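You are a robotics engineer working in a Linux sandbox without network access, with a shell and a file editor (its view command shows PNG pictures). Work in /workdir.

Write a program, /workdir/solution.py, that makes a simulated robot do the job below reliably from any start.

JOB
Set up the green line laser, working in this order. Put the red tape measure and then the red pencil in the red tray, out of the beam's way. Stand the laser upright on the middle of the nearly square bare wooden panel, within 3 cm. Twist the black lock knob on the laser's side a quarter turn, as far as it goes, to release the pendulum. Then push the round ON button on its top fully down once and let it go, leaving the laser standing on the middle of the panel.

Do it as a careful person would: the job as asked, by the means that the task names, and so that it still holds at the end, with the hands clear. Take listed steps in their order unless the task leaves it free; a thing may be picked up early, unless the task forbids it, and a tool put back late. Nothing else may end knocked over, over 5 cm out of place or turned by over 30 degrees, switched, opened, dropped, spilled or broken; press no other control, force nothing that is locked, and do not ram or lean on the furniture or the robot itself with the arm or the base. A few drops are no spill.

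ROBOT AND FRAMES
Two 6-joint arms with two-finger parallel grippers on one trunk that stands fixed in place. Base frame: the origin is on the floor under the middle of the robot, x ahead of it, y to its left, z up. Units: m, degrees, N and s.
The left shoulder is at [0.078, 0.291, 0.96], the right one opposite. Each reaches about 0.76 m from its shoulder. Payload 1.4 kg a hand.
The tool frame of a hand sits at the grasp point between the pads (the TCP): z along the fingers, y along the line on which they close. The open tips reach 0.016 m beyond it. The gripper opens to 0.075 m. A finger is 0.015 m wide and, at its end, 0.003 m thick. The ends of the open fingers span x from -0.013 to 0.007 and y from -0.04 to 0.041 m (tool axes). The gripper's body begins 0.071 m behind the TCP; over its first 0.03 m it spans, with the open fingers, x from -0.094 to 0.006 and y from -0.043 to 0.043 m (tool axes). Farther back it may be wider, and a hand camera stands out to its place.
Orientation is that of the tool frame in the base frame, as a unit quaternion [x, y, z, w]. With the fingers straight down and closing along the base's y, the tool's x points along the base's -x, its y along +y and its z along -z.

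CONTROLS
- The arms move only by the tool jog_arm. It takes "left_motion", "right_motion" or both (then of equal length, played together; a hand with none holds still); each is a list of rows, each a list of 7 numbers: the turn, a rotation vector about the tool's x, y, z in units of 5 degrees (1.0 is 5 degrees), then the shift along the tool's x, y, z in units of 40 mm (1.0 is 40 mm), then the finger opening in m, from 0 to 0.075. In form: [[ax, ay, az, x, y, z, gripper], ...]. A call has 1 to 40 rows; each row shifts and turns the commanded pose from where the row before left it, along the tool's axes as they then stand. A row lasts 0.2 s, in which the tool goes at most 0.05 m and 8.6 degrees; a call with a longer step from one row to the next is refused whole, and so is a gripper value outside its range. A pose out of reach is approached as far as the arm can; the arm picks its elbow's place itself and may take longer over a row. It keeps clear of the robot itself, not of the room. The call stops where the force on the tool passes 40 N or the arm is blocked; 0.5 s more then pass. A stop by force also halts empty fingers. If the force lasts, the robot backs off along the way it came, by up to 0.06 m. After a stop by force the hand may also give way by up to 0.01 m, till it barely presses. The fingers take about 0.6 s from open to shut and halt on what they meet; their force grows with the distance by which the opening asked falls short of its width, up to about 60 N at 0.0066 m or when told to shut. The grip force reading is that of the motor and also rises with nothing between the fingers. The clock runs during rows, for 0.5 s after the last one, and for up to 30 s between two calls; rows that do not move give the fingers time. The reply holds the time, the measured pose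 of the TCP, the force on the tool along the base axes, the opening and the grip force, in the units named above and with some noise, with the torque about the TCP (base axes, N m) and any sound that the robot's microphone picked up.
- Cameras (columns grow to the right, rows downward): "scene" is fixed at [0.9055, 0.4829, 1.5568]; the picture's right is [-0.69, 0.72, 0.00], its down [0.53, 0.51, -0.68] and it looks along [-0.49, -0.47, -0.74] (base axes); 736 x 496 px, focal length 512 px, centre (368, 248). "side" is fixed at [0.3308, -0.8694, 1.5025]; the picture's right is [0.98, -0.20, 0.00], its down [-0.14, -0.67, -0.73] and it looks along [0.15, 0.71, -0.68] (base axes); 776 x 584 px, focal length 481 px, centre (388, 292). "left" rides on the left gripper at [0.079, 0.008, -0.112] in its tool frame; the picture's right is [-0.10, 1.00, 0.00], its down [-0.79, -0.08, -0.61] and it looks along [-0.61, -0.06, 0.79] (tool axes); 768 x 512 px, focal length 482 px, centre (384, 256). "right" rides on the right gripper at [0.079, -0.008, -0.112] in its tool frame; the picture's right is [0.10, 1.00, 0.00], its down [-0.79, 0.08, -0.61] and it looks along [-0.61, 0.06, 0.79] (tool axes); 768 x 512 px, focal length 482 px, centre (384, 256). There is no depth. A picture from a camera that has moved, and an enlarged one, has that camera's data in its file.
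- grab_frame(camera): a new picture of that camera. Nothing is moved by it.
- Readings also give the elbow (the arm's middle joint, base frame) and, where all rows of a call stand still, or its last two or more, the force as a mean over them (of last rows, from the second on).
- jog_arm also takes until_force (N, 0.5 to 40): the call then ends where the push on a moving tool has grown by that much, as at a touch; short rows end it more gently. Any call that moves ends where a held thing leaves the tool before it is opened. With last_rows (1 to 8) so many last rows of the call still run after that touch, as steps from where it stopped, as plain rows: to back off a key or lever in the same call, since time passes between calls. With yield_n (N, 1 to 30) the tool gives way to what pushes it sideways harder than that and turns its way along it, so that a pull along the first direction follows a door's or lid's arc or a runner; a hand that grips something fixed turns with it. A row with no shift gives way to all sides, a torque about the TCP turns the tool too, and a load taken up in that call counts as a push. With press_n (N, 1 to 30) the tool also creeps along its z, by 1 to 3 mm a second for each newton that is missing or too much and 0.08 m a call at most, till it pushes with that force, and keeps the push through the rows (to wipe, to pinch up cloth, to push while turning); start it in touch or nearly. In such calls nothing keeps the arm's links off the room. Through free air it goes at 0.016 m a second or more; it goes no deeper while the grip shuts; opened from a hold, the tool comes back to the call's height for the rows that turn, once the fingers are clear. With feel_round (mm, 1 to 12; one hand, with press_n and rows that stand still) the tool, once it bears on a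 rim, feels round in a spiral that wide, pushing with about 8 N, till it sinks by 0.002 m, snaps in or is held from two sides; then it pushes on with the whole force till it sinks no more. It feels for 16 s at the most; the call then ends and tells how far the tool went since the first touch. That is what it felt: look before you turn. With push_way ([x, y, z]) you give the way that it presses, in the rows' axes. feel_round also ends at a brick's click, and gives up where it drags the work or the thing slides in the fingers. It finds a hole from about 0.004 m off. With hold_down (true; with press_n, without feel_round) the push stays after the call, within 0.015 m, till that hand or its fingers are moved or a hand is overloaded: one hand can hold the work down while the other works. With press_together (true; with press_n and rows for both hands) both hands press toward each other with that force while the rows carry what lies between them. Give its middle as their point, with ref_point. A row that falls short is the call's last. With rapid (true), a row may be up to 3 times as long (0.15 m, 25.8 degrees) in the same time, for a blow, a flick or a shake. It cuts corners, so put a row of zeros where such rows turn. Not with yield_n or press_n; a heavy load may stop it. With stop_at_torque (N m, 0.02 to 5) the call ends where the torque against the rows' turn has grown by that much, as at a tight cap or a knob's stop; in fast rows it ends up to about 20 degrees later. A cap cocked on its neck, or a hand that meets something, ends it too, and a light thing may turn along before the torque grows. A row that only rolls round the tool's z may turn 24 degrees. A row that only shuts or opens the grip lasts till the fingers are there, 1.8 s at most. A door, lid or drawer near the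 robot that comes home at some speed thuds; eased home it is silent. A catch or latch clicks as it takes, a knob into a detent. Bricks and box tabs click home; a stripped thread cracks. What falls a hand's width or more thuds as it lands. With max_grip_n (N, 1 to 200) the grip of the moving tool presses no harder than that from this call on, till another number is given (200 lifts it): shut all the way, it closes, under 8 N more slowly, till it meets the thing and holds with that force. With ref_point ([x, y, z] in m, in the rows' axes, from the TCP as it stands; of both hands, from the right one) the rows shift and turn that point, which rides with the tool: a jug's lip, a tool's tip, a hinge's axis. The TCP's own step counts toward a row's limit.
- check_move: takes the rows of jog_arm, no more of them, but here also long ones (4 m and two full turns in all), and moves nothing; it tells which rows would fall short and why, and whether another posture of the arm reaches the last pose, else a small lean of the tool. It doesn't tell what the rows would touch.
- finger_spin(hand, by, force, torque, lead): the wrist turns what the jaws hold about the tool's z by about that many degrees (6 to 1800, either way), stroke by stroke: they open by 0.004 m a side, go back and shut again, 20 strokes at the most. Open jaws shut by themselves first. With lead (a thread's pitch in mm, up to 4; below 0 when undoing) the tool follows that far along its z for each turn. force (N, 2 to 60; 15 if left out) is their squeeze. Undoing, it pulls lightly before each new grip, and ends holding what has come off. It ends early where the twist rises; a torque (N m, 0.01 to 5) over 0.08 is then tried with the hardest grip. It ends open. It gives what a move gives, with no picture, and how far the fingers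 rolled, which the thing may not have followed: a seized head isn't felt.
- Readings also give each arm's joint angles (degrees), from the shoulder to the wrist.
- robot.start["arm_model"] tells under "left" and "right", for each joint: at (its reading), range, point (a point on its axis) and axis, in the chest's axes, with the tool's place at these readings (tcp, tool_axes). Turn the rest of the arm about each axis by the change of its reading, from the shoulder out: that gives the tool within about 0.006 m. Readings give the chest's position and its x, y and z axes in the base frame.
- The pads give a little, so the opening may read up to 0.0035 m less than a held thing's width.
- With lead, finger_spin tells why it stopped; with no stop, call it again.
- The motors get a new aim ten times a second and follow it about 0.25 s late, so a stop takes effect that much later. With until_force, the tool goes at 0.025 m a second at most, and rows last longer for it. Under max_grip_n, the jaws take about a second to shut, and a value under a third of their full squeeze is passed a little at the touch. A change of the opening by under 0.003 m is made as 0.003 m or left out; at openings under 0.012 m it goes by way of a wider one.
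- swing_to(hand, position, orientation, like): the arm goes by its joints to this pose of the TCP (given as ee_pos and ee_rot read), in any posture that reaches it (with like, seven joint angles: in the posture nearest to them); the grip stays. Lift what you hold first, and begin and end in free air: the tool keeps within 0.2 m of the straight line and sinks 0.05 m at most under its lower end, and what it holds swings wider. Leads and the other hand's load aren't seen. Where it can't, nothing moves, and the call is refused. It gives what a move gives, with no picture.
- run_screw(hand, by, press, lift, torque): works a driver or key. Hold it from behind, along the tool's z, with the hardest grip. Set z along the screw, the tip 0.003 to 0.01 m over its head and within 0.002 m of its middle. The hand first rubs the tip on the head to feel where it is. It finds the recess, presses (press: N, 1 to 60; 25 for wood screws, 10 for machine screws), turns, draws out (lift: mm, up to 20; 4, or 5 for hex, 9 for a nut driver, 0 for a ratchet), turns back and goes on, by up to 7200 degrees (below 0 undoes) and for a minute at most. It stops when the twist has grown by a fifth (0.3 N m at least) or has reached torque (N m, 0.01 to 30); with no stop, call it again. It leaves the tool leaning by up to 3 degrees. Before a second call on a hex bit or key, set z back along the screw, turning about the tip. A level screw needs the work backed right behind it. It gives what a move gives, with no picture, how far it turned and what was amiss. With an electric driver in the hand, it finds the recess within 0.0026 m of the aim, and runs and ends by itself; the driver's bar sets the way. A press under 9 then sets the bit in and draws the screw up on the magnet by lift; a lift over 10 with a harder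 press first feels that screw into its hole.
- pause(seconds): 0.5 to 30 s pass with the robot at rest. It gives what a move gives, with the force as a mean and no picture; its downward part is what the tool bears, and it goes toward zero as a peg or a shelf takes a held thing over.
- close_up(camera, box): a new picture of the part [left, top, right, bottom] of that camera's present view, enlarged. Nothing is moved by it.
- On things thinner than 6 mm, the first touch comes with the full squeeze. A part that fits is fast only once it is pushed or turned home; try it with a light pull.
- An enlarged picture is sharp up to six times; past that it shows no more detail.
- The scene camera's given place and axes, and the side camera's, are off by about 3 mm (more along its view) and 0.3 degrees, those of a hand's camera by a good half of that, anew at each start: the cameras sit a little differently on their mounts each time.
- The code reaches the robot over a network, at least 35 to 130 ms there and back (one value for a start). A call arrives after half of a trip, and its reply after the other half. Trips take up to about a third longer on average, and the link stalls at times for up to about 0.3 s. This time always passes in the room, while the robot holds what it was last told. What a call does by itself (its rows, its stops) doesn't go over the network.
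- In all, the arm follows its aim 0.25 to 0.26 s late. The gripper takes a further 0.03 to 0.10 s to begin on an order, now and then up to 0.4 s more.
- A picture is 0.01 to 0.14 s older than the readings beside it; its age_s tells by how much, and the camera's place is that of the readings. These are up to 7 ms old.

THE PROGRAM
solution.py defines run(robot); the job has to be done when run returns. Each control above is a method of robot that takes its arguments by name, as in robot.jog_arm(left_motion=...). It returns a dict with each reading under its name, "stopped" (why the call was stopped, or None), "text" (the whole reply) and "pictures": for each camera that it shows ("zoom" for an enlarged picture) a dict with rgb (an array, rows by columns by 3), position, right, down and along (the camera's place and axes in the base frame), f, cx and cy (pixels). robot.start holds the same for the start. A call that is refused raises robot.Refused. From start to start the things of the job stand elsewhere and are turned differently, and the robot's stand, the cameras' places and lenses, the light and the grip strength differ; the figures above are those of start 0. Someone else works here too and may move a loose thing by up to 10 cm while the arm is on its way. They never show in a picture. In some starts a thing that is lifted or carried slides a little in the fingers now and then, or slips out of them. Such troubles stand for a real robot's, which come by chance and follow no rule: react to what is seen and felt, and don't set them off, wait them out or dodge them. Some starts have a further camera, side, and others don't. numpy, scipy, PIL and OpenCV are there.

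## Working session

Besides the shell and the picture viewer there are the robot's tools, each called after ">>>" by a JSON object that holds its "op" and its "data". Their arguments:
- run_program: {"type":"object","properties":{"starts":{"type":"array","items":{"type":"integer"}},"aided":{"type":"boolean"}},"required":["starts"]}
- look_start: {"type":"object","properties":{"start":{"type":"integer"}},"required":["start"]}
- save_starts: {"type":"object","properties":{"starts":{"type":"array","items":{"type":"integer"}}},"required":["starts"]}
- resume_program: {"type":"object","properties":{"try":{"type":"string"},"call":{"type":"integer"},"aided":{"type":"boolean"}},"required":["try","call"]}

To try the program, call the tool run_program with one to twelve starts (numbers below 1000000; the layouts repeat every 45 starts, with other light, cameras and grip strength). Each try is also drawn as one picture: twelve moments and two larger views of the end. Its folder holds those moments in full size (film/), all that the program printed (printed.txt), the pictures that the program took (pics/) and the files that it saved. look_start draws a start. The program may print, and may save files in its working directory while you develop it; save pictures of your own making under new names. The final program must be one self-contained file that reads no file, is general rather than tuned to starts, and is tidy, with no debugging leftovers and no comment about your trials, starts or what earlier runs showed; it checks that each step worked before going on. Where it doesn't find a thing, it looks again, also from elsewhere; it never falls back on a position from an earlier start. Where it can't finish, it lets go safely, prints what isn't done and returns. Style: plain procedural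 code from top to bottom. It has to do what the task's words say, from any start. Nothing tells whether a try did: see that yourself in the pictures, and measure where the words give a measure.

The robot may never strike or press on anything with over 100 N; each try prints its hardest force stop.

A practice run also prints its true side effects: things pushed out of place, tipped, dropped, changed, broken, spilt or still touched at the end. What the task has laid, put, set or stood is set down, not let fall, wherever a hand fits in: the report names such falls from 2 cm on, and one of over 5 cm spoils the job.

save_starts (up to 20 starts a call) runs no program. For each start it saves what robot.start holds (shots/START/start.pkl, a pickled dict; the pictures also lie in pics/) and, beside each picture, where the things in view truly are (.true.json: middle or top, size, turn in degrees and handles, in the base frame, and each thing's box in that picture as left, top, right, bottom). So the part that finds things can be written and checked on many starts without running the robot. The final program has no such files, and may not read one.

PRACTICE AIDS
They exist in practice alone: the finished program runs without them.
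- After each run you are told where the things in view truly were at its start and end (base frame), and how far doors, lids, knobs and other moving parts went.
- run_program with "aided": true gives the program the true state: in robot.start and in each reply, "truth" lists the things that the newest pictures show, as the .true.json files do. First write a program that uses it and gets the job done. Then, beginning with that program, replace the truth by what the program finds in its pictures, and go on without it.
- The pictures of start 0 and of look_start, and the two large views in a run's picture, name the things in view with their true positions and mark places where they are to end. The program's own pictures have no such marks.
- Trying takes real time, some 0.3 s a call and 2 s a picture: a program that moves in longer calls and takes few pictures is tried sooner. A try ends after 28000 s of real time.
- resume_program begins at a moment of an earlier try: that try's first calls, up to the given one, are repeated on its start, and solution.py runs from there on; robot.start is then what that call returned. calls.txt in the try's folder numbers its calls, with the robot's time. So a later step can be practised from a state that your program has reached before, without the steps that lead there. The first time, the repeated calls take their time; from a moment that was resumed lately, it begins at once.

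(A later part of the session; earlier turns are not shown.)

View /workdir/dev/z.png

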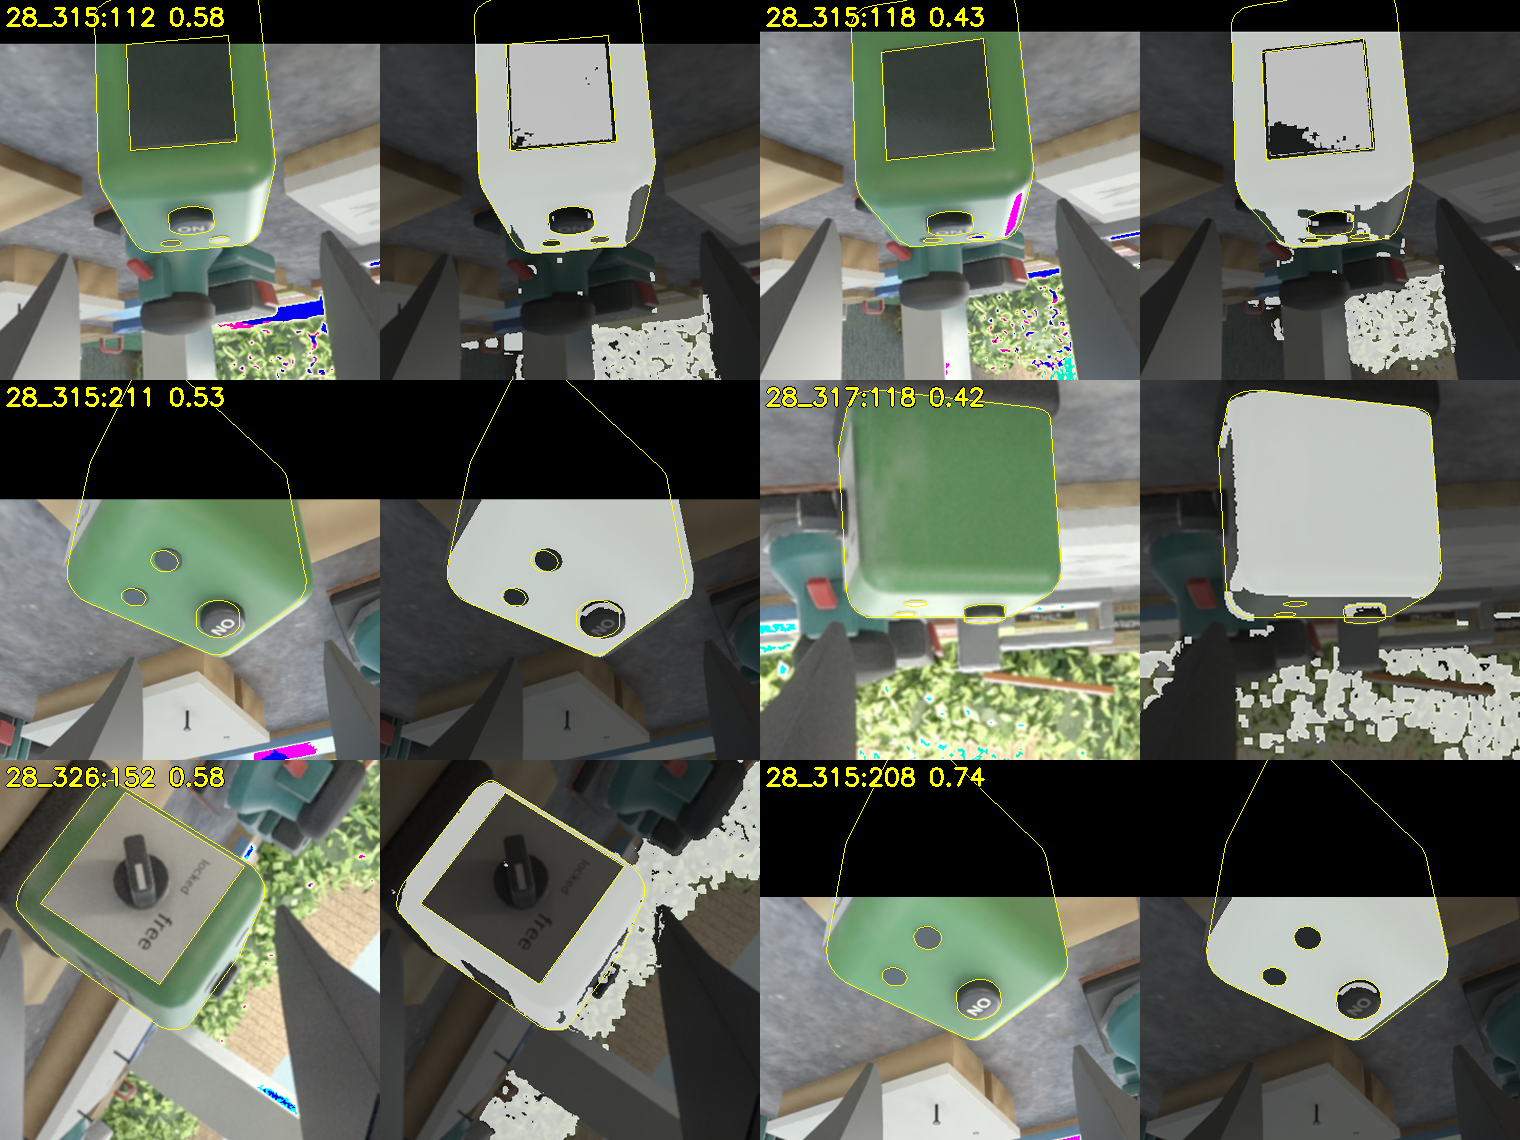

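```bash
cd /workdir/dev && ls && cat build.sh && wc -l parts/* && cat parts/f_steps.py
```

```text
an.py
arm0.py
build.sh
cams.pkl
col.py
common.py
devtail.py
dv.sh
e1.py
e2.py
e3.py
e4.py
e5.py
e6.py
e7.py
ed.py
ex1.py
ex2.py
fing.py
fing2.py
fing_left.npy
fing_right.npy
fit1.py
fit2.py
kin.py
lag.py
lg.py
lib.py
loc6.pkl
loc7_1.pkl
loc7_2.pkl
loc7_45.pkl
logwrap.py
m0.png
m12.png
m24.png
m36.png
m_1.txt
m_2.txt
m_45.txt
match.py
mv.py
o1.txt
o2.txt
o3.txt
o4.txt
ov.py
parts
parts_v11
parts_v14
parts_v15
parts_v16
rect.py
resume_tail.py
rp.py
rp2.py
sag.py
st.py
t1.py
t10.py
t11.py
t12.py
t13.py
t14.py
t15.py
t16.py
t17.py
t18.py
t19.py
t2.py
t20.py
t21.py
t22.py
t23.py
t3.py
t4.py
t5.py
t6.py
t7.py
t8.py
t9.py
tab.py
tab2.py
tplan.py
tsee.py
z.png
#!/bin/bash
cd /workdir/dev
if [ "$1" = final ]; then cat parts/*.py | grep -v '  # dev$' | sed 's/  # say$//' > ../solution.py; else cat parts/*.py devtail.py | sed 's/^\( *\)print(\(.*\))  # say$/\1_b.print(\2)/' > ../solution.py; fi
python -m py_compile ../solution.py && wc -l ../solution.py
   89 parts/a_base.py
  341 parts/b_see.py
   88 parts/c_cloth.py
  251 parts/d_arm.py
  206 parts/e_plan.py
  533 parts/f_steps.py
 1508 total


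# ---------------------------------------------------------------- looking and getting about

GOOD_MATCH = {"tray": 0.45, "panel": 0.45, "laser": 0.55, "tape": 0.75, "pencil": 0.6}
SURE_MATCH = 0.85
FAIR_MATCH = 0.4
HEIGHT_SPREAD = {"tray": 0.004, "panel": 0.004, "laser": 0.001, "tape": 0.002, "pencil": 0}


def travel(arm, goal):
    """Go to a posture by the joints, with shoulder, elbow and wrist raised enough to pass over everything."""
    for rise in np.linspace(0, 1, 21):
        leg = np.linspace(arm.joints + arm.offsets, goal, 12)
        leg[:, 1:4] += rise * (RAISED - leg[:, 1:4])
        lowest = placed(forward(arm.name, leg), hand_points(OPEN))[..., 2].min()
        if lowest > BENCH_Z + CLUTTER_HEIGHT and body_gap(arm, leg).min() > 0.015:
            break
    return jog(arm, [leg[0], leg[-1], goal], pace=0.035)


def park(job, but=None):
    for arm in job.arms.values():
        if arm is not but and np.abs(arm.joints + arm.offsets - PARKED[arm.name]).max() > 10:
            travel(arm, PARKED[arm.name])


def survey(job, arm, target):
    """Look at a place from three very different postures, which calibrates the hand."""
    park(job, but=arm)
    x, y, _ = target - SHOULDERS[arm.name]
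    heading = np.degrees(np.arctan2(y, x))
    views = []
    for posture in ((-12, 22, 92, 55, 0, -55), (0, 14, 106, 28, 0, 0), (12, 28, 82, 60, 0, 55)):
        travel(arm, np.array(posture) + (heading, 0, 0, 0, 0, 0))
        views.append(hand_view(job, arm))
    return views


def fixed_view(job, camera, picture):
    view = view_of(picture, job.casts[camera])
    view.pose[:3, 3] += job.cameras[camera]
    view.clear = ~filled(view, np.eye(4), SHOULDER_PLATE)
    return view


def snapshot(job, camera):
    return fixed_view(job, camera, job.robot.grab_frame(camera=camera)["pictures"][camera])


def close_view(job, camera, name, pose):
    """An enlarged picture of a thing's place from a fixed camera."""
    view = view_of(job.robot.start["pictures"][camera])
    size = np.array(view.clear.shape[::-1])
    pixels = hull_of(view, pose, THINGS[name].body)
    half = size * np.clip(0.7 * (np.ptp(pixels, axis=0) / size).max(), 0.1, 0.5)
    middle = np.clip((pixels.min(0) + pixels.max(0)) / 2, half, size - half)
    box = np.r_[np.ceil(middle - half), np.floor(middle + half)].astype(int)
    return fixed_view(job, camera, job.robot.close_up(camera=camera, box=box.tolist())["pictures"]["zoom"])


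def measure(job, view, name, pose):
    """Fit a thing that rests near this pose: (match, pose).

    Its height is left free, as the camera's distance is uncertain; it is then moved along the ray onto its support.
    """
    match, fit = refine(view, name, job.known, resting(job.known, name, pose),
                        (0.02, 0.02, HEIGHT_SPREAD[name], 0, 0, 10))
    height = fit[2, 3]  # dev
    if name == "laser":
        for guess in leaning(job.known, pose):
            rival, tilted = refine(view, name, job.known, guess, (0.02, 0.02, 0.003, 6, 6, 10))
            if rival > match + 0.1 * (tilt_of(fit) < 5) and tilt_of(tilted) > 5:
                match, fit = rival, tilted
                print('LEANING', tilt_of(fit).round(1), fit[2, 3].round(4))  # dev
    else:
        middle, z = THINGS[name].body[:, 2].mean(), support_z(job.known, name, *fit[:2, 3])
        x, y, _ = on_level(view, project(view, lifted(fit, middle)[:3, 3]), z + middle)
        fit = standing(x, y, z, yaw_of(fit))
    print('confirm', name, 'f%.0f' % view.f, round(match, 2), (twist_between(pose, fit) * [1000, 1000, 1000, 1, 1, 1]).round(1)[[0, 1, 2, 5]], fit[:2, 3].round(4), round(height, 4), yaw_of(fit).round(1))  # dev
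    return match, fit


def align_side_camera(job):
    """Shift the side camera so that it sees the things where the scene camera does."""
    views = [snapshot(job, camera) for camera in job.cameras]
    gaps = []
    for name, pose in job.known.items():
        (scene_match, scene), (side_match, side) = (measure(job, view, name, pose) for view in views)
        if min(scene_match, side_match) > GOOD_MATCH[name]:
            gaps.append(np.r_[(scene - side)[:2, 3], 0])
    print('align', np.round(np.array(gaps) * 1000).tolist())  # dev
    if gaps:
        job.cameras["side"] = np.median(gaps, 0)


def accept(job, name, fits):
    """Note the first sure fit of a thing, or else the best that is good enough. Tells whether there is one."""
    best = GOOD_MATCH[name]
    for match, pose in fits:
        if match > best:
            best, job.known[name] = match, pose
        if best > SURE_MATCH:
            break
    return best > GOOD_MATCH[name]


def find_from_afar(job, name):
    park(job)
    return accept(job, name, (measure(job, close_view(job, camera, name, pose), name, pose) for camera in job.cameras
                              for _, pose in search(snapshot(job, camera), name, job.known)[:2]))


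def find_by_hand(job, name):
    return accept(job, name, (measure(job, view, name, pose) for arm, bearing in product(job.arms.values(), (0, -40))
                              for view in survey(job, arm, placed(standing(*SHOULDERS[arm.name], bearing), [[1, 0, 0]])[0])
                              for _, pose in search(view, name, job.known)[:1]))


def find(job, name):
    """Look for a thing where it was, then everywhere with the fixed cameras, then with the hands' cameras."""
    last = job.known.pop(name, None)
    if last is not None and accept(job, name, [measure(job, close_view(job, "scene", name, last), name, last)]):
        return
    if not find_from_afar(job, name) and not find_by_hand(job, name):
        raise GiveUp(f"the {name} is nowhere to be seen")


def has_moved(job, name):
    """Look at the tray or the panel again, with the arms where they are, and note if it has been moved."""
    last = job.known[name]
    fits = [measure(job, close_view(job, "scene", name, last), name, last)]
    if fits[0][0] < SURE_MATCH:
        fits += [measure(job, close_view(job, camera, name, pose), name, pose) for camera in job.cameras
                 for _, pose in search(snapshot(job, camera), name, job.known)[:1] if 0.012 < apart(pose, last) < 0.15]
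    match, pose = max(fits, key=first_of)
    if match < GOOD_MATCH[name] or apart(pose, last) < 0.012:
        return False
    print('MOVED', name)  # dev
    job.known[name] = pose
    return True


def spot(job, arm, name):
    """Measure a thing from the hand: the view, or None if the thing isn't about where it was thought to be."""
    view = hand_view(job, arm)
    match, pose = measure(job, view, name, job.known[name])
    if name == "pencil" and match < SURE_MATCH:
        # Its long sides fit anywhere along their line.
        rivals = [measure(job, view, name, guess) for guess in pose @ shift((-0.09, -0.05, 0.05, 0.09), 0, 0)]
        match, pose = max([(match, pose)] + [fit for fit in rivals if fit[0] > match + 0.1], key=first_of)
    if match < FAIR_MATCH:
        return None
    change = twist_between(job.known[name], pose)
    job.known[name] = pose
    return view if np.linalg.norm(change[:3]) < 0.025 and np.linalg.norm(change[3:]) < 15 else None


def back_out(arm, distance):
    relax(arm)
    glide(arm, backed(tool_pose(arm), distance), 0.01)


def approach(job, arm, name, aim, far, near, opening):
    """Close in on a tool pose that is given in the thing's frame, from far to near behind it.

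    The thing is measured anew on the way. Gives the last view, or None if it has moved or the way is blocked.
    """
    park(job, but=arm)
    arm.opening = OPEN
    planned = job.known[name] @ aim
    if travel(arm, posture_for(arm, backed(planned, far))) and spot(job, arm, name):
        view = glide(arm, job.known[name] @ backed(aim, near + 0.015)) and spot(job, arm, name)
        view = view and glide(arm, job.known[name] @ backed(aim, near)) and spot(job, arm, name)
        if view:
            set_fingers(arm, opening)
            if settle(arm, job.known[name] @ backed(aim, near), (0.003, 0.001 if opening == OPEN else 0.002, 0.003)):
                return view
        back_out(arm, 0.04)
    note_failure(arm, planned)
    return None


# ---------------------------------------------------------------- taking and putting

AWKWARD = 1.9
LARGE_SLIDE = 0.02
LEG = 0.024
# Where the fingertips start, on the thing's side toward the arm, how far they go away from the arm, and their tilts.
SHOVES = {"pencil": ((0.045, -0.022, 0.0005), -0.1, range(10, 51, 5)), "laser": ((0.047, -0.026, 0.025), 0.05, (50,))}
DESTINATION = {"tape": "tray", "pencil": "tray", "laser": "panel"}
WIDTH = {"tape": (0.061, 0.073), "pencil": (0.004, 0.016), "laser": (0.063, 0.073), "fin": (0.004, 0.0105)}


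def clear_distance(name, grip):
    """How far back along the tool the fingers are just clear of the thing."""
    distances = np.arange(0.02, 0.15, 0.004)
    gaps = gap_to(name, np.eye(4), placed(backed(grip, distances), np.r_[hand_points(0), hand_points(OPEN)]))
    return distances[np.argmax(gaps > 0.006)]


def holds(arm, name):
    return arm.opening == 0 and WIDTH[name][0] < arm.width < WIDTH[name][1]


def pinch(arm, name, aim):
    """Move in and shut the fingers. Tells whether they hold the thing; if not, they are opened and drawn back."""
    start, opening = tool_pose(arm), arm.opening
    if glide(arm, aim, 0.006) and miss_of(arm, aim)[2] > -0.008 and settle(arm, aim, (0.003, 0.002, 0.002), tries=2):
        set_fingers(arm, 0)
        print('width', name, arm.width, (miss_of(arm, aim) * 1000).round(1))  # dev
        if holds(arm, name):
            return True
        set_fingers(arm, opening)
    print('pinch failed', (miss_of(arm, aim) * 1000).round(1))  # dev
    back_out(arm, miss_of(arm, start)[2] + 0.02)
    note_failure(arm, aim)
    return False


def check_hold(job, name, plan):
    """Whether the thing is still well held. The laser is looked at, to allow for a small slide in the fingers."""
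    if name != "laser" or not holds(plan.arm, name):
        return holds(plan.arm, name)
    view = hand_view(job, plan.arm)
    tool = tool_pose(plan.arm)
    expected = tool @ np.linalg.inv(plan.hold)
    fits = [refine(view, name, job.known, lifted(expected, -slide), (0.002, 0.01, 0.015, 8, 1.5, 1.5))
            for slide in (0, 0.015, 0.035)]
    match, pose = max(fits, key=lambda fit: fit[0] - 4 * np.linalg.norm((fit[1] - expected)[:3, 3]))
    print('hold', round(match, 2), (twist_between(expected, pose) * [1000, 1000, 1000, 1, 1, 1]).round(1), plan.arm.width)  # dev
    if match > FAIR_MATCH:
        plan.hold = np.linalg.inv(pose) @ tool
    return plan.hold[2, 3] - plan.aim[2, 3] < LARGE_SLIDE


def retreat(job, name, plan, path):
    """Take the held thing back along the path it came by, to where it can be set down."""
    clear = 0
    if name == "laser":
        if (tool_pose(plan.arm) @ np.linalg.inv(plan.hold))[2, 3] < BENCH_Z + PANEL_HEIGHT / 2:
            return
        edge_gaps = np.abs(gap_to("panel", job.known["panel"], path[:, None, :3, 3] * (1, 1, 0)))
        clear = np.flatnonzero(edge_gaps > 0.06).max(initial=0)
    if clear < len(path) - 1:
        follow(plan.arm, path[clear:][::-1] @ plan.hold, 0.02)


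def convey(job, name, plan, path):
    """Take the held thing along a path. Tells whether it got through; if not, it is where it can be set down.

    The laser is looked at every few centimetres: if it slid down, it would drag on the bench or catch the panel.
    """
    arm = plan.arm
    stride = int(np.ceil(LEG / (apart(path[0], path[1]) + 1e-4))) if name == "laser" else len(path)
    for start in range(0, len(path) - 1, stride):
        tools = path[:start + stride + 1] @ plan.hold
        settle(arm, tools[start], 0.004)
        free = holds(arm, name) and follow(arm, tools[start + 1:], 0.02)
        if free and check_hold(job, name, plan):
            continue
        if holds(arm, name):
            if not free:
                note_failure(arm, tool_pose(arm))
            retreat(job, name, plan, path[:apart(tools, tool_pose(arm)).argmin() + 1])
        return False
    return True


def carry(job, name, plan):
    """Lift the held thing and carry it to above its goal. Tells whether it is there and still well held."""
    arm = plan.arm
    path = carry_path(name, job.known[name] @ plan.aim @ np.linalg.inv(plan.hold), plan.goal, plan.spin, 25)
    if not glide(arm, path[0] @ plan.hold, 0.008) or not check_hold(job, name, plan):
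        return False
    for _ in range(3):
        if not convey(job, name, plan, path):
            return False
        if not has_moved(job, DESTINATION[name]):
            break
        _, _, plan.goal, plan.spin = best_route(job, arm, name, path[-1:], plan.hold[None], np.zeros(1),
                                                *plan.goals_for(job, name))
        path = carry_path(name, path[-1], plan.goal, plan.spin, 25)
    print('carried', arm.width, (miss_of(arm, path[-1] @ plan.hold) * 1000).round(1))  # dev
    settle(arm, path[-1] @ plan.hold, 0.003)
    return holds(arm, name)


def put_down(name, plan):
    """Lower the thing till it bears its own weight. Tells whether it was held up to then."""
    arm, goal = plan.arm, plan.goal @ plan.hold
    arrived = glide(arm, lifted(goal, 0.012), 0.01) and glide(arm, lifted(goal, -0.004), 0.004) and holds(arm, name)
    print('down', (twist_between(goal, tool_pose(arm)) * [1000, 1000, 1000, 1, 1, 1]).round(1), arm.reply[arm.name + "_wrist_force"], arm.width)  # dev
    relax(arm)
    print('relaxed', (twist_between(goal, tool_pose(arm)) * [1000, 1000, 1000, 1, 1, 1]).round(1), arm.reply[arm.name + "_wrist_force"])  # dev
    return arrived


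def shove(job, name):
    """Turn a thing that is too far for a good grip by pushing one end with the shut fingers. Tells whether it was tried."""
    pose, ((x, y, z), stroke, tilts) = job.known[name], SHOVES[name]
    arm = min(job.arms.values(), key=lambda arm: apart(shift(*SHOULDERS[arm.name]), pose))
    shoulder = placed(np.linalg.inv(pose), [SHOULDERS[arm.name]])[0, :2]
    place = np.sign(shoulder) * (x, y)
    bearing, tilt = combinations((-20, 0, 20), tilts).T
    frames = standing(*place, z, np.degrees(np.arctan2(*(place - shoulder)[::-1])) + bearing)
    aims = frames @ shift([[0], [stroke]], 0, 0) @ pointing(0, tilt) @ shift(-0.006, 0, -0.015)
    costs = (strain_of(arm, pose @ aims) + hazard_of(job.known, pose @ aims, 0, (name,))).sum(0)
    costs += (bearing / 20) ** 2 + (tilt / 40) ** 2
    start, end = aims[:, costs.argmin()]
    print('shove', name, costs.min().round(1), bearing[costs.argmin()], tilt[costs.argmin()])  # dev
    if costs.min() > UNFIT or np.linalg.norm(shoulder) < 0.45:
        return False
    if approach(job, arm, name, start, hover_distance(pose @ start), clear_distance(name, start) + 0.01, 0):
        job.shoves[name] -= 1
        pose = job.known[name]
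        if glide(arm, pose @ start, 0.006) and settle(arm, pose @ start, 0.003, tries=1):
            glide(arm, pose @ end, 0.008)
        print('shoved', (twist_between(pose @ end, tool_pose(arm)) * 1000)[:3].round(1), arm.reply[arm.name + "_wrist_force"])  # dev
        back_out(arm, 0.08)
    return True


def lower_to_rest(arm):
    """Lower what the hand holds till it rests on something."""
    for _ in range(12):
        goal = lifted(tool_pose(arm), -0.015)
        if not glide(arm, goal, 0.005) or tool_pose(arm)[2, 3] > goal[2, 3] + 0.008:
            break
    relax(arm)


def move(job, name, plan):
    """One go at carrying out a plan to move a thing. Tells whether the thing was lifted."""
    arm = plan.arm
    print('plan', name, arm.name, round(plan.cost, 1), round(plan.taking, 1), round(plan.spin), plan.goal[:3, 3].round(3))  # dev
    if plan.taking > AWKWARD and job.shoves.get(name) and shove(job, name):
        return False
    if plan.cost > UNFIT:
        raise GiveUp(f"the {name} is out of reach")
    far, near = hover_distance(job.known[name] @ plan.aim), clear_distance(name, plan.aim)
    if not approach(job, arm, name, plan.aim, far, near, OPENING[name]):
        return False
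    if not pinch(arm, name, job.known[name] @ plan.aim):
        return False
    if not (carry(job, name, plan) and put_down(name, plan)) and holds(arm, name):
        lower_to_rest(arm)
    job.known[name] = tool_pose(arm) @ np.linalg.inv(plan.hold)
    set_fingers(arm, OPENING[name])
    glide(arm, backed(tool_pose(arm), near + 0.02) if name == "laser" else lifted(tool_pose(arm), 0.06), 0.01)
    return True


# ---------------------------------------------------------------- the steps

TRIES = 12
CENTRED, NEARLY_CENTRED = 0.015, 0.022
CLEAR_RIDGE = 0.6


def lies_in_tray(job, arm, name):
    """Whether a thing that has just left the hand is in the tray."""
    tray = job.known["tray"]
    if name == "tape":
        if not spot(job, arm, name):
            find(job, name)
        return lies_over(job.known, "tray", *job.known[name][:2, 3])
    if apart(job.known[name], tray) > 0.18:
        return False
    set_fingers(arm, OPEN)
    if ridge_in_tray(hand_view(job, arm), tray) > CLEAR_RIDGE:
        return True
    park(job)
    views = [hand_view(job, arm)] + [close_view(job, camera, "tray", tray) for camera in job.cameras]
    return any(ridge_in_tray(view, tray) > CLEAR_RIDGE for view in views) or not find_from_afar(job, name)


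def stow(job, name):
    """Put a thing in the tray."""
    for _ in range(TRIES):
        find(job, "tray")
        find(job, name)
        plan = plan_move(job, name, tray_goals)
        if move(job, name, plan) and lies_in_tray(job, plan.arm, name):
            return
    raise GiveUp(f"the {name} could not be put in the tray")


def stand_laser(job, tolerance, for_twist=False):
    """See that the laser stands on the middle of the panel; for a twist, with its knob toward a hand."""
    for _ in range(TRIES):
        park(job)
        find(job, "panel")
        find(job, "laser")
        centred = apart(job.known["laser"], job.known["panel"]) < tolerance
        print('off centre', apart(job.known["laser"], job.known["panel"]).round(4))  # dev
        if centred and not for_twist:
            return
        plan = plan_move(job, "laser", twist_goals if for_twist else panel_goals)
        if centred and twist_costs(job, job.known["laser"][None]).min() < min(plan.cost + MOVE_COST, UNFIT):
            return
        move(job, "laser", plan)
    raise GiveUp("the laser could not be stood on the middle of the panel")


def twist(job):
    """One go at twisting the knob to its stop. Tells whether it is seen there."""
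    costs = twist_costs(job, job.known["laser"][None])[:, 0]
    hand, choice = np.unravel_index(costs.argmin(), costs.shape)
    arm, grip = job.arms[HANDS[hand]], knob_grips()[0][choice]
    print('twist', arm.name, choice, costs.min())  # dev
    view = approach(job, arm, "laser", KNOB @ turn("y", LOCKED) @ grip, 0.065, 0.022, 0.026)
    if not view:
        return False
    knob, angle = job.known["laser"] @ KNOB, np.clip(fin_angle(view, job.known["laser"]), LOCKED, FREE)
    print('fin', angle)  # dev
    if angle > LOCKED + 5:
        follow(arm, backed(knob @ turn("y", np.linspace(LOCKED, angle, 20)) @ grip, 0.022))
    path = knob @ turn("y", np.linspace(angle, FREE + 6, 20)) @ grip
    if not pinch(arm, "fin", path[0]):
        return False
    follow(arm, path[1:], 0.012)
    print('turned', (twist_between(path[-1], tool_pose(arm)) * [1000, 1000, 1000, 1, 1, 1]).round(1), arm.width, arm.reply[arm.name + "_wrist_force"], arm.reply[arm.name + "_moment"])  # dev
    set_fingers(arm, 0.03)
    back_out(arm, 0.045)
    set_fingers(arm, OPEN)
    view = spot(job, arm, "laser")
    print('fin', view and fin_angle(view, job.known["laser"]))  # dev
    if view and abs(fin_angle(view, job.known["laser"]) - FREE) < 5:
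        return True
    note_failure(arm, path[-1])
    return False


def press(job):
    """One go at pushing the button down. Tells whether it has clicked or the lamp has come on."""
    yaw, tilt = combinations(range(0, 360, 15), range(0, 46, 5)).T
    grips = BUTTON @ pointing(yaw, tilt) @ shift(-np.minimum(0.0004 * tilt, 0.005), 0, -0.015)
    tools = job.known["laser"] @ grips
    costs = np.array([strain_of(arm, tools) + strain_of(arm, backed(tools, 0.05)) + (tilt / 25) ** 2
                      + hazard_of(job.known, tools, OPEN, ("laser",)) for arm in job.arms.values()])
    hand, choice = np.unravel_index(costs.argmin(), costs.shape)
    arm, grip = job.arms[HANDS[hand]], grips[choice]
    print('press', arm.name, yaw[choice], tilt[choice], costs.min())  # dev
    if not approach(job, arm, "laser", lifted(grip, 0.01), 0.05, 0.008, 0):
        return False
    touch = job.known["laser"] @ grip
    glide(arm, lifted(touch, 0.008), 0.006)
    settle(arm, lifted(touch, 0.008), (0.0015, 0.0015, 0.003))
    arm.clicks = 0
    glide(arm, lifted(touch, -0.012), 0.004)
    for _ in range(3):
        clicked = arm.clicks > 0
        print('pushed', clicked, (twist_between(touch, tool_pose(arm)) * [1000, 1000, 1000, 1, 1, 1]).round(1), arm.reply[arm.name + "_wrist_force"])  # dev
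        glide(arm, lifted(tool_pose(arm), -0.006), 0.004)
        if clicked:
            break
    print('pushed', arm.clicks, (twist_between(touch, tool_pose(arm)) * [1000, 1000, 1000, 1, 1, 1]).round(1), arm.reply[arm.name + "_wrist_force"])  # dev
    relax(arm)
    glide(arm, lifted(touch, 0.035), 0.01)
    set_fingers(arm, OPEN)
    if arm.clicks:
        return True
    note_failure(arm, touch)
    views = [spot(job, arm, "laser")]
    park(job)
    find(job, "laser")
    views += [close_view(job, camera, "laser", job.known["laser"]) for camera in job.cameras]
    return any(view and lamp_is_lit(view, job.known["laser"]) for view in views)


def free_pendulum(job):
    for _ in range(TRIES):
        if twist(job):
            return
        stand_laser(job, NEARLY_CENTRED, for_twist=True)
    raise GiveUp("the knob could not be twisted")


def switch_on(job):
    for _ in range(TRIES):
        stand_laser(job, NEARLY_CENTRED)
        if press(job):
            return
    raise GiveUp("the button could not be pushed")


def get_bearings(job):
    """Find the things, and bring the cameras and the hands to agree on where they are."""
    for name in THINGS:
        find(job, name)
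    if "side" in job.cameras:
        align_side_camera(job)
    job.laser_home = job.known["laser"]
    map_cloth(job)
    survey(job, job.arms["left"], (job.known["laser"] + job.known["panel"])[:3, 3] / 2)
    survey(job, job.arms["right"], job.known["tape"][:3, 3])


def let_go(job):
    """Set down whatever a hand still holds, and take both hands away."""
    for arm in job.arms.values():
        if arm.opening == 0 and arm.width > WIDTH["pencil"][0]:
            lower_to_rest(arm)
            set_fingers(arm, min(arm.width + 0.02, OPEN))
            back_out(arm, 0.06)
    park(job)


def run(robot):
    pictures = robot.start["pictures"]
    job = SimpleNamespace(robot=robot, known={}, cloth=None, shoves=dict.fromkeys(SHOVES, 2),
                          arms={hand: new_arm(robot, hand) for hand in HANDS},
                          casts={camera: cast_of(picture) for camera, picture in pictures.items()},
                          cameras={camera: np.zeros(3) for camera in ("scene", "side") if camera in pictures})
    to_do = ["tape measure in the tray", "pencil in the tray", "laser on the panel", "knob twisted",
             "button pushed", "laser left on the middle of the panel"]
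    try:
        get_bearings(job)
        stow(job, "tape")
        to_do.pop(0)
        stow(job, "pencil")
        to_do.pop(0)
        stand_laser(job, CENTRED, for_twist=True)
        to_do.pop(0)
        free_pendulum(job)
        to_do.pop(0)
        switch_on(job)
        to_do.pop(0)
        stand_laser(job, NEARLY_CENTRED)
    except (GiveUp, robot.Refused) as trouble:
        print(f"Stopped, as {trouble}. Not done: {', '.join(to_do)}.")  # say
        let_go(job)
```

```bash
cd /workdir/dev && cat parts/a_base.py parts/b_see.py
```

```text
"""Set up the line laser: clear the tape measure and the pencil into the tray, stand the laser
on the panel, free its pendulum and switch it on.

Things are found by fitting their shapes to colour outlines in the pictures. The hands' readings
are corrected by matching the bench cloth's pattern between the hand cameras and the scene camera.
Poses are 4 x 4 matrices in the base frame; a thing's origin is the middle of its foot.
Lengths are in metres, angles in degrees.
"""
from itertools import product
from types import SimpleNamespace

import cv2
import numpy as np
from scipy import ndimage
from scipy.optimize import least_squares
from scipy.spatial import cKDTree
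from scipy.spatial.transform import Rotation

HANDS = ("left", "right")
BENCH_Z = 0.72
PANEL_HEIGHT = 0.018
TRAY_FLOOR = 0.004


class GiveUp(Exception):
    """A step cannot be finished."""


# ---------------------------------------------------------------- poses

def shift(x, y, z):
    x, y, z = np.broadcast_arrays(x, y, z)
    pose = np.tile(np.eye(4), x.shape + (1, 1))
    pose[..., :3, 3] = np.stack([x, y, z], -1)
    return pose


def turn(axis, degrees):
    angle = np.radians(degrees)
    i, j = {"x": (1, 2), "y": (2, 0), "z": (0, 1)}[axis]
    pose = np.tile(np.eye(4), np.shape(angle) + (1, 1))
    pose[..., i, i] = pose[..., j, j] = np.cos(angle)
    pose[..., j, i] = np.sin(angle)
    pose[..., i, j] = -np.sin(angle)
    return pose


def standing(x, y, z, yaw):
    return shift(x, y, z) @ turn("z", yaw)


def nudged(pose, twist):
    """The pose shifted by twist[:3] and turned about its own origin by twist[3:], in base axes."""
    moved = pose.copy()
    moved[:3, 3] += twist[:3]
    moved[:3, :3] = cv2.Rodrigues(np.radians(twist[3:]))[0] @ pose[:3, :3]
    return moved


def twist_between(start, end):
    rotation = Rotation.from_matrix(end[:3, :3] @ start[:3, :3].T)
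    return np.r_[end[:3, 3] - start[:3, 3], rotation.as_rotvec(degrees=True)]


def placed(pose, points):
    return np.asarray(points) @ np.swapaxes(pose[..., :3, :3], -1, -2) + pose[..., None, :3, 3]


def yaw_of(pose):
    return np.degrees(np.arctan2(pose[..., 1, 0], pose[..., 0, 0]))


def tilt_of(pose):
    return np.degrees(np.arccos(np.clip(pose[2, 2], -1, 1)))


def first_of(entry):
    return entry[0]


def wrapped(degrees):
    return (degrees + 180) % 360 - 180


def apart(first, second):
    """Level distance between two poses."""
    return np.linalg.norm(first[..., :2, 3] - second[..., :2, 3], axis=-1)


# ---------------------------------------------------------------- the things' shapes

def combinations(*values):
    return np.array(list(product(*values)))


def discs(x, y, zs, radius):
    angles = np.radians(np.arange(0, 360, 15))
    return np.array([[x + radius * np.cos(a), y + radius * np.sin(a), z] for z in zs for a in angles])


def rounded_box(half_x, half_y, levels, radius):
    """levels: (height, inset) pairs."""
    angles = np.radians(np.arange(0, 91, 22.5))
    return np.array([[sx * (half_x - radius + (radius - inset) * np.cos(a)),
                      sy * (half_y - radius + (radius - inset) * np.sin(a)), z]
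                     for z, inset in levels for a in angles for sx in (1, -1) for sy in (1, -1)])


LASER_LEVELS = [(0.018, 0.0), (0.0873, 0.0), (0.0921, 0.001), (0.0961, 0.0037), (0.0988, 0.0077), (0.0998, 0.0124)]
LASER_MARKS = [
    (discs(0, 0.015, (0.0998, 0.105), 0.0096), (0, 0, 1)),
    (discs(0.012, -0.02, (0.1003,), 0.005), (0, 0, 1)),
    (discs(-0.012, -0.02, (0.1003,), 0.005), (0, 0, 1)),
    (combinations((-0.0286, 0.0286), (-0.0451,), (0.0293, 0.0866)), (0, -1, 0)),
    (combinations((-0.0197, 0.0197), (0.045, 0.046), (0.0403, 0.0842)), (0, 1, 0)),
    (combinations((0.035,), (-0.0247, 0.0247), (0.046, 0.0736)), (1, 0, 0)),
]
KNOB = shift(0, -0.058, 0.058)
LOCKED, FREE = -45, 45
BUTTON = shift(0, 0.015, 0.105)
LETTERING_SKEW = -3.5
# For each thing: its colour, the convex part that has this colour, marks of other colours on it
# with the way they face, its half extents and height, and the turn after which it looks the same.
THINGS = {
    "tray": SimpleNamespace(colour="red", body=rounded_box(0.125, 0.1, [(0, 0), (0.0465, 0)], 0.0085),
                            marks=[], size=(0.125, 0.1, 0.05), period=180),
    "panel": SimpleNamespace(colour="wood", body=combinations((-0.0894, 0.0894), (-0.0994, 0.0994), (0, 0.0165)),
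                             marks=[], size=(0.09, 0.1, PANEL_HEIGHT), period=180),
    "laser": SimpleNamespace(colour="green", body=rounded_box(0.0349, 0.0448, LASER_LEVELS, 0.0125),
                             marks=LASER_MARKS, size=(0.037, 0.047, 0.106), period=360),
    "tape": SimpleNamespace(colour="red", body=discs(0, 0, (0.035,), 0.0238),
                            marks=[], size=(0.035, 0.035, 0.035), period=20),
    "pencil": SimpleNamespace(colour="red", body=combinations((-0.0775, 0.0775), (-0.0058, 0.0058), (0.0005, 0.007)),
                              marks=[], size=(0.095, 0.006, 0.008), period=180),
}
# Hue, its spread, least saturation, least value, and the mix of r, g and b that measures the colour.
COLOURS = {"red": (-2, 15, 0.36, 0.14, (1, -0.5, -0.5)), "wood": (36, 13, 0.22, 0.25, (0.7, 0.3, -1)),
           "green": (117, 35, 0.22, 0.08, (-0.6, 1, -0.4))}


# ---------------------------------------------------------------- finding things in pictures

def cast_of(picture):
    """The camera's colour cast: the commonest tint in a picture that is mostly grey cloth."""
    colours = cv2.blur(np.asarray(picture["rgb"], np.float32) / 255, (5, 5))[::4, ::4].reshape(-1, 3)
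    colours = colours[(colours.max(1) > 0.12) & (colours.max(1) < 0.95)]
    tints = colours / colours.mean(1, keepdims=True)
    cast = np.median(tints, 0)
    for share in (0.7, 0.5, 0.3, 0.2):
        gaps = np.linalg.norm(tints - cast, axis=1)
        cast = tints[gaps <= np.quantile(gaps, share)].mean(0)
    return cast


def view_of(picture, cast=1):
    pose = shift(*picture["position"])
    axes = np.array([picture["right"], picture["down"], picture["along"]]).T
    pose[:3, :3] = Rotation.from_matrix(axes).as_matrix()
    rgb = cv2.GaussianBlur(np.asarray(picture["rgb"], np.float32) / 255 / cast, (0, 0), 0.7)
    view = SimpleNamespace(rgb=rgb, hsv=cv2.cvtColor(rgb, cv2.COLOR_RGB2HSV), pose=pose, f=picture["f"],
                           centre=np.array([picture["cx"], picture["cy"]]) - 0.5, clear=np.ones(rgb.shape[:2], bool))
    view.raw = np.asarray(picture["rgb"], np.float32) / 255  # dev
    return view


def project(view, points):
    local = (points - view.pose[:3, 3]) @ view.pose[:3, :3]
    return view.centre + view.f * local[..., :2] / np.maximum(local[..., 2:], 0.01)


def on_level(view, pixels, z):
    """Where the rays through these pixels meet the level z."""
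    flat = (np.asarray(pixels, float) - view.centre) / view.f
    rays = np.concatenate([flat, np.ones_like(flat[..., :1])], -1) @ view.pose[:3, :3].T
    return view.pose[:3, 3] + rays * (z - view.pose[2, 3]) / np.minimum(rays[..., 2:], -1e-3)


def pixel_size(view, pose):
    return np.linalg.norm(pose[:3, 3] - view.pose[:3, 3]) / view.f


def colour_mask(view, colour, around=None, area=0):
    """Pixels of this colour, cut where it has faded to half, whether into dark or into light.

    Where an area of it is expected in the mask around, it may be as pale as glare has made it there.
    """
    hue, saturation, value = np.moveaxis(view.hsv, -1, 0)
    middle, spread, least_saturation, least_value, mix = COLOURS[colour]
    tinted = (np.abs(wrapped(hue - middle)) < spread) & (value > least_value)
    if area:
        typical = np.sort((saturation * tinted)[around])[-int(0.6 * area) - 1]
        least_saturation = np.where(around, np.clip(0.6 * typical, 0.12, least_saturation), least_saturation)
    strength = view.rgb @ np.float32(mix)
    nearby = cv2.dilate(strength * (tinted & (saturation > least_saturation)), np.ones((5, 5)))
    return (nearby > 0) & (strength > nearby / 2)


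def hull_of(view, pose, points):
    return cv2.convexHull(project(view, placed(pose, points)).astype(np.float32))[:, 0]


def filled(view, pose, points, margin=0):
    """Mask of the pixels that a convex shape covers."""
    mask = np.zeros(view.rgb.shape[:2], np.uint8)
    outline = np.round(np.clip(hull_of(view, pose, points), -1e4, 1e4)).astype(np.int32)
    cv2.fillConvexPoly(mask, outline, 1)
    if margin:
        cv2.polylines(mask, [outline], True, 1, 2 * int(margin) + 1)
    return mask > 0


def in_sight(view, pixels):
    """Which of these pixels lie in the picture and aren't hidden by the hand."""
    return ndimage.map_coordinates(view.clear, pixels.T[::-1], order=0)


def outline_points(view, mask, pose):
    """Points on the mask's outline, where it runs smoothly, each with its outward normal."""
    rows, columns = np.nonzero(mask[:, 1:] != mask[:, :-1])
    across = np.c_[columns + 0.5, rows]
    rows, columns = np.nonzero(mask[1:] != mask[:-1])
    points = np.r_[across, np.c_[columns, rows + 0.5]]
    down, right = np.gradient(cv2.GaussianBlur(np.float32(~mask), (0, 0), 0.7))
    blur = max(0.0012 / pixel_size(view, pose), 0.7)
    right, down, size = (ndimage.map_coordinates(cv2.GaussianBlur(layer, (0, 0), blur), points.T[::-1], order=1)
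                         for layer in (right, down, np.hypot(right, down)))
    length = np.hypot(right, down) + 1e-9
    return np.c_[points, right / length, down / length][in_sight(view, points) & (length > 0.85 * size)]


def along(corner_points, spacing):
    """Evenly spaced points on the line through these corners."""
    lengths = np.r_[0, np.cumsum(np.linalg.norm(np.diff(corner_points, axis=0), axis=1))]
    marks = np.arange(0, lengths[-1] + 1e-9, spacing)
    return np.array([np.interp(marks, lengths, column) for column in np.transpose(corner_points)]).T


def visible_parts(view, name, pose):
    eye = placed(np.linalg.inv(pose), [view.pose[:3, 3]])[0]
    facing = [points for points, normal in THINGS[name].marks
              if (eye - points[0]) @ normal > 0.15 * np.linalg.norm(eye)]
    return [THINGS[name].body] + facing


def outline_gaps(view, parts, pose, points):
    """Signed distance in pixels from each point to the nearest outline that faces its way."""
    gaps = []
    for part in parts:
        hull = hull_of(view, pose, part).astype(float)
        sides = np.roll(hull, -1, 0) - hull
        normals = sides[:, ::-1] * (1, -1) / (np.linalg.norm(sides, axis=1, keepdims=True) + 1e-9)
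        beyond = points[:, :2] @ normals.T - (hull * normals).sum(1)
        facing = points[:, 2:] @ normals.T * (1 if part is parts[0] else -1) > 0.5
        gap = np.where(facing, beyond, -1000).max(1)
        gaps.append(np.where(beyond.max(1) > np.maximum(gap, 0), 1000, gap))
    gaps = np.array(gaps)
    return gaps[np.abs(gaps).argmin(0), np.arange(len(points))]


def fit_outline(view, name, pose, points, freedom, widths=(0.006, 0.002, 0.0006)):
    """Move the pose till the thing's outlines lie on the points; freedom is its spread on its own six axes."""
    points = points[::len(points) // 350 + 1]
    parts = visible_parts(view, name, pose)
    freedom = np.asarray(freedom, float)
    spread = (np.diag(freedom) @ np.kron(np.eye(2), pose[:3, :3].T))[freedom > 0]

    def residuals(steps, width):
        gaps = outline_gaps(view, parts, nudged(pose, (steps - 1) @ spread), points) / width
        return np.r_[gaps / np.sqrt(1 + gaps ** 2), steps - 1]

    steps = np.ones(len(spread))
    for width in widths:
        pixels = max(width / pixel_size(view, pose), 1.0)
        steps = least_squares(residuals, steps, args=(pixels,), diff_step=1e-3, max_nfev=15, xtol=1e-3).x
    return nudged(pose, (steps - 1) @ spread)


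def match_of(view, name, pose, mask, points):
    """0 to 1: how much of the thing's outline is seen, less any colour that spills over it."""
    parts = visible_parts(view, name, pose)
    slack = max(max(0.0012, 0.018 * THINGS[name].size[1]) / pixel_size(view, pose), 1.3)
    hulls = [np.clip(hull_of(view, pose, part), -2000, 3000) for part in parts]
    expected = np.concatenate([along(np.r_[hull, hull[:1]], 2) for hull in hulls])
    shown = expected[in_sight(view, expected)]
    seen = (cKDTree(points[:, :2]).query(shown)[0] < slack).sum() / max(len(shown), min(len(expected) / 2, 120))
    covered = filled(view, pose, parts[0], slack) & mask
    labels = cv2.connectedComponents(mask.astype(np.uint8))[1]
    touched = np.isin(labels, np.unique(labels[covered]))
    return seen if THINGS[name].marks else seen * (covered.sum() / max(touched.sum(), 1)) ** 2


def outside_tray(view, name, known):
    """Where a thing can be told by its colour, which the tray may share."""
    if name == "pencil" and "tray" in known:
        return ~filled(view, known["tray"], THINGS["tray"].body, 1 + 0.003 / pixel_size(view, known["tray"]))
    return np.ones_like(view.clear)


def lies_over(known, name, x, y):
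    """Whether this place is within the outline of the tray or of the panel."""
    return name in known and (np.abs(placed(np.linalg.inv(known[name]), [[x, y, 0]])[0, :2])
                              < THINGS[name].size[:2]).all()


def support_z(known, name, x, y):
    """Height of what a thing stands on at this place."""
    for support, height in (("panel", PANEL_HEIGHT), ("tray", TRAY_FLOOR)):
        if name not in ("panel", "tray") and lies_over(known, support, x, y):
            return BENCH_Z + height
    return BENCH_Z


def resting(known, name, pose):
    return standing(*pose[:2, 3], support_z(known, name, *pose[:2, 3]), yaw_of(pose))


def leaning(known, pose):
    """Poses in which the laser would lean on the panel's edge near this pose."""
    place = placed(np.linalg.inv(known["panel"]), [pose[:3, 3]])[0, :2]
    beyond = np.abs(place) - THINGS["panel"].size[:2]
    if not -0.025 < beyond.max() < 0.07:
        return []
    if tilt_of(pose) > 5:
        return [pose]
    outward = known["panel"][:3, beyond.argmax()] * np.sign(place[beyond.argmax()])
    return [nudged(upright, np.r_[0, 0, 0, 15 * np.cross((0, 0, 1), outward)])
            for upright in standing(*pose[:2, 3], BENCH_Z + PANEL_HEIGHT / 2, yaw_of(pose) + np.array([0, 180]))]


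def brightness_at(view, points):
    return ndimage.map_coordinates(view.rgb.mean(2), project(view, points).T[::-1], order=1)


def lettering_yaw(view, pose):
    """The tape measure's turn, from the way that the lettering runs on its red disc."""
    steps = np.arange(-0.019, 0.0191, 0.0005)
    points = combinations(steps, steps, (0.035,))
    patch = cv2.GaussianBlur(brightness_at(view, placed(pose, points)).reshape(len(steps), -1), (0, 0), 1)
    edges = np.hypot(*np.gradient(patch)).ravel() * (np.hypot(*points.T[:2]) < 0.018)
    spots = points[edges >= 0.4 * edges.max(), :2]
    spots -= spots.mean(0)
    x, y = np.linalg.eigh(spots.T @ spots)[1][:, 1]
    return yaw_of(pose) + wrapped(2 * (np.degrees(np.arctan2(y, x)) - LETTERING_SKEW)) / 2


def refine(view, name, known, pose, freedom=(0.02, 0.02, 0, 0, 0, 10)):
    """Fit the thing close to where it is expected: (match, pose)."""
    allowed = outside_tray(view, name, known)
    around = filled(view, pose, THINGS[name].body, 0.012 / pixel_size(view, pose)) & allowed
    area = (filled(view, pose, THINGS[name].body) & allowed & view.clear).sum()
    mask = colour_mask(view, THINGS[name].colour, around, area) & allowed
    count, labels = cv2.connectedComponents(mask.astype(np.uint8))
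    near = np.bincount(labels[mask & around], minlength=count)
    likely = near > 0.03 * area
    if name == "tape":
        likely &= np.bincount(labels.ravel()) < 2 * area
    mask = likely[labels]
    points = outline_points(view, mask if THINGS[name].marks else ndimage.binary_fill_holes(mask), pose)
    if len(points) < 20:
        return 0.0, pose
    fits = [fit_outline(view, name, pose, points, freedom, widths + (0.002, 0.0006)) for widths in ((), (0.015, 0.005))]
    match, pose = max(((match_of(view, name, fit, mask, points), fit) for fit in fits), key=first_of)
    return match, standing(*pose[:3, 3], lettering_yaw(view, pose)) if name == "tape" else pose


def search(view, name, known):
    """Fit the thing to each likely patch of its colour: a list of (match, pose), best first."""
    thing = THINGS[name]
    middle_z = (thing.body[:, 2].min() + thing.body[:, 2].max()) / 2
    mask = colour_mask(view, thing.colour) & outside_tray(view, name, known)
    _, labels, stats, middles = cv2.connectedComponentsWithStats(mask.astype(np.uint8))
    found = []
    for label in np.argsort(-stats[1:, cv2.CC_STAT_AREA])[:25] + 1:
        x, y, _ = on_level(view, middles[label], BENCH_Z + middle_z)
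        z = support_z(known, name, x, y)
        x, y, _ = on_level(view, middles[label], z + middle_z)
        if x < -0.15 or np.hypot(x, y) > 0.98:
            continue
        guesses = standing(x, y, z, np.arange(0, thing.period, 20))
        areas = [cv2.contourArea(hull_of(view, guess, thing.body)) for guess in guesses]
        if not 0.25 * min(areas) < stats[label, cv2.CC_STAT_AREA] < 1.6 * max(areas):
            continue
        blob = labels == label
        points = outline_points(view, blob if thing.marks else ndimage.binary_fill_holes(blob), guesses[0])
        if len(points) < 20:
            continue
        rough = [fit_outline(view, name, guess, points[::len(points) // 120 + 1], (0.05, 0.05, 0, 0, 0, 30),
                             (0.015, 0.004)) for guess in guesses]
        rough.sort(key=lambda pose: -match_of(view, name, pose, blob, points))
        fine = [fit_outline(view, name, pose, points, (0.02, 0.02, 0.002, 0, 0, 10)) for pose in rough[:3]]
        found.append(max(((match_of(view, name, pose, blob, points), pose) for pose in fine), key=first_of))
    return sorted(found, key=first_of, reverse=True)


def ridge_in_tray(view, tray):
    """How clearly a ridge like the pencil shows on the tray's floor, where its colour doesn't set it off."""
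    floor, rim = (filled(view, tray, rounded_box(0.116, 0.091, [(z, 0)], 0.01)) for z in (TRAY_FLOOR, 0.05))
    usable = ndimage.binary_erosion(floor & rim & view.clear & (view.hsv[..., 1] > 0.3), iterations=2)
    steps = np.arange(-0.13, 0.13, 0.001)
    points = placed(tray, combinations(steps, steps, (TRAY_FLOOR + 0.007,)))
    patch = np.log(brightness_at(view, points) + 0.03).reshape(len(steps), -1)
    usable = ndimage.map_coordinates(usable, project(view, points).T[::-1], order=0).reshape(patch.shape)
    scores = []
    for angle in np.arange(0, 180, 1.5):
        warp = cv2.getRotationMatrix2D((len(steps) / 2,) * 2, angle, 1)
        turned, valid = (cv2.warpAffine(np.float32(layer), warp, patch.shape) for layer in (patch, usable))
        slopes = cv2.blur(np.clip(np.gradient(turned, axis=1), -0.04, 0.04) * (valid > 0.99), (1, 80)) / 0.04
        rise, fall = (ndimage.maximum_filter1d(sign * slopes, 5) for sign in (1, -1))
        scores.append(np.minimum(rise[:, :-11], fall[:, 11:]).max())
    print('ridge', max(scores))  # dev
    return max(scores)


def fin_angle(view, laser):
    """The turn of the knob's fin from upright, by the way that most edges on it run."""
    steps = np.linspace(-0.01, 0.01, 81)
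    points = combinations(steps, (-0.007,), steps)
    along_x, along_z = np.gradient(brightness_at(view, placed(laser @ KNOB, points)).reshape(81, 81))
    strength = np.hypot(along_x, along_z) * (np.hypot(steps[:, None], steps) < 0.008)
    angles = np.arange(-90, 90)
    skew = np.arctan2(-along_z, along_x)[..., None] - np.radians(angles)
    return angles[(strength[..., None] * np.cos(skew) ** 60).sum((0, 1)).argmax()]


def lamp_is_lit(view, laser):
    """Whether the power lamp is much brighter than the dark lamp beside it."""
    lamp, other = (np.median(brightness_at(view, placed(laser, discs(x, -0.02, (0.1003,), 0.0015))))
                   for x in (-0.012, 0.012))
    print('lamp', round(lamp, 2), round(other, 2))  # dev
    return lamp > 1.5 * other
```

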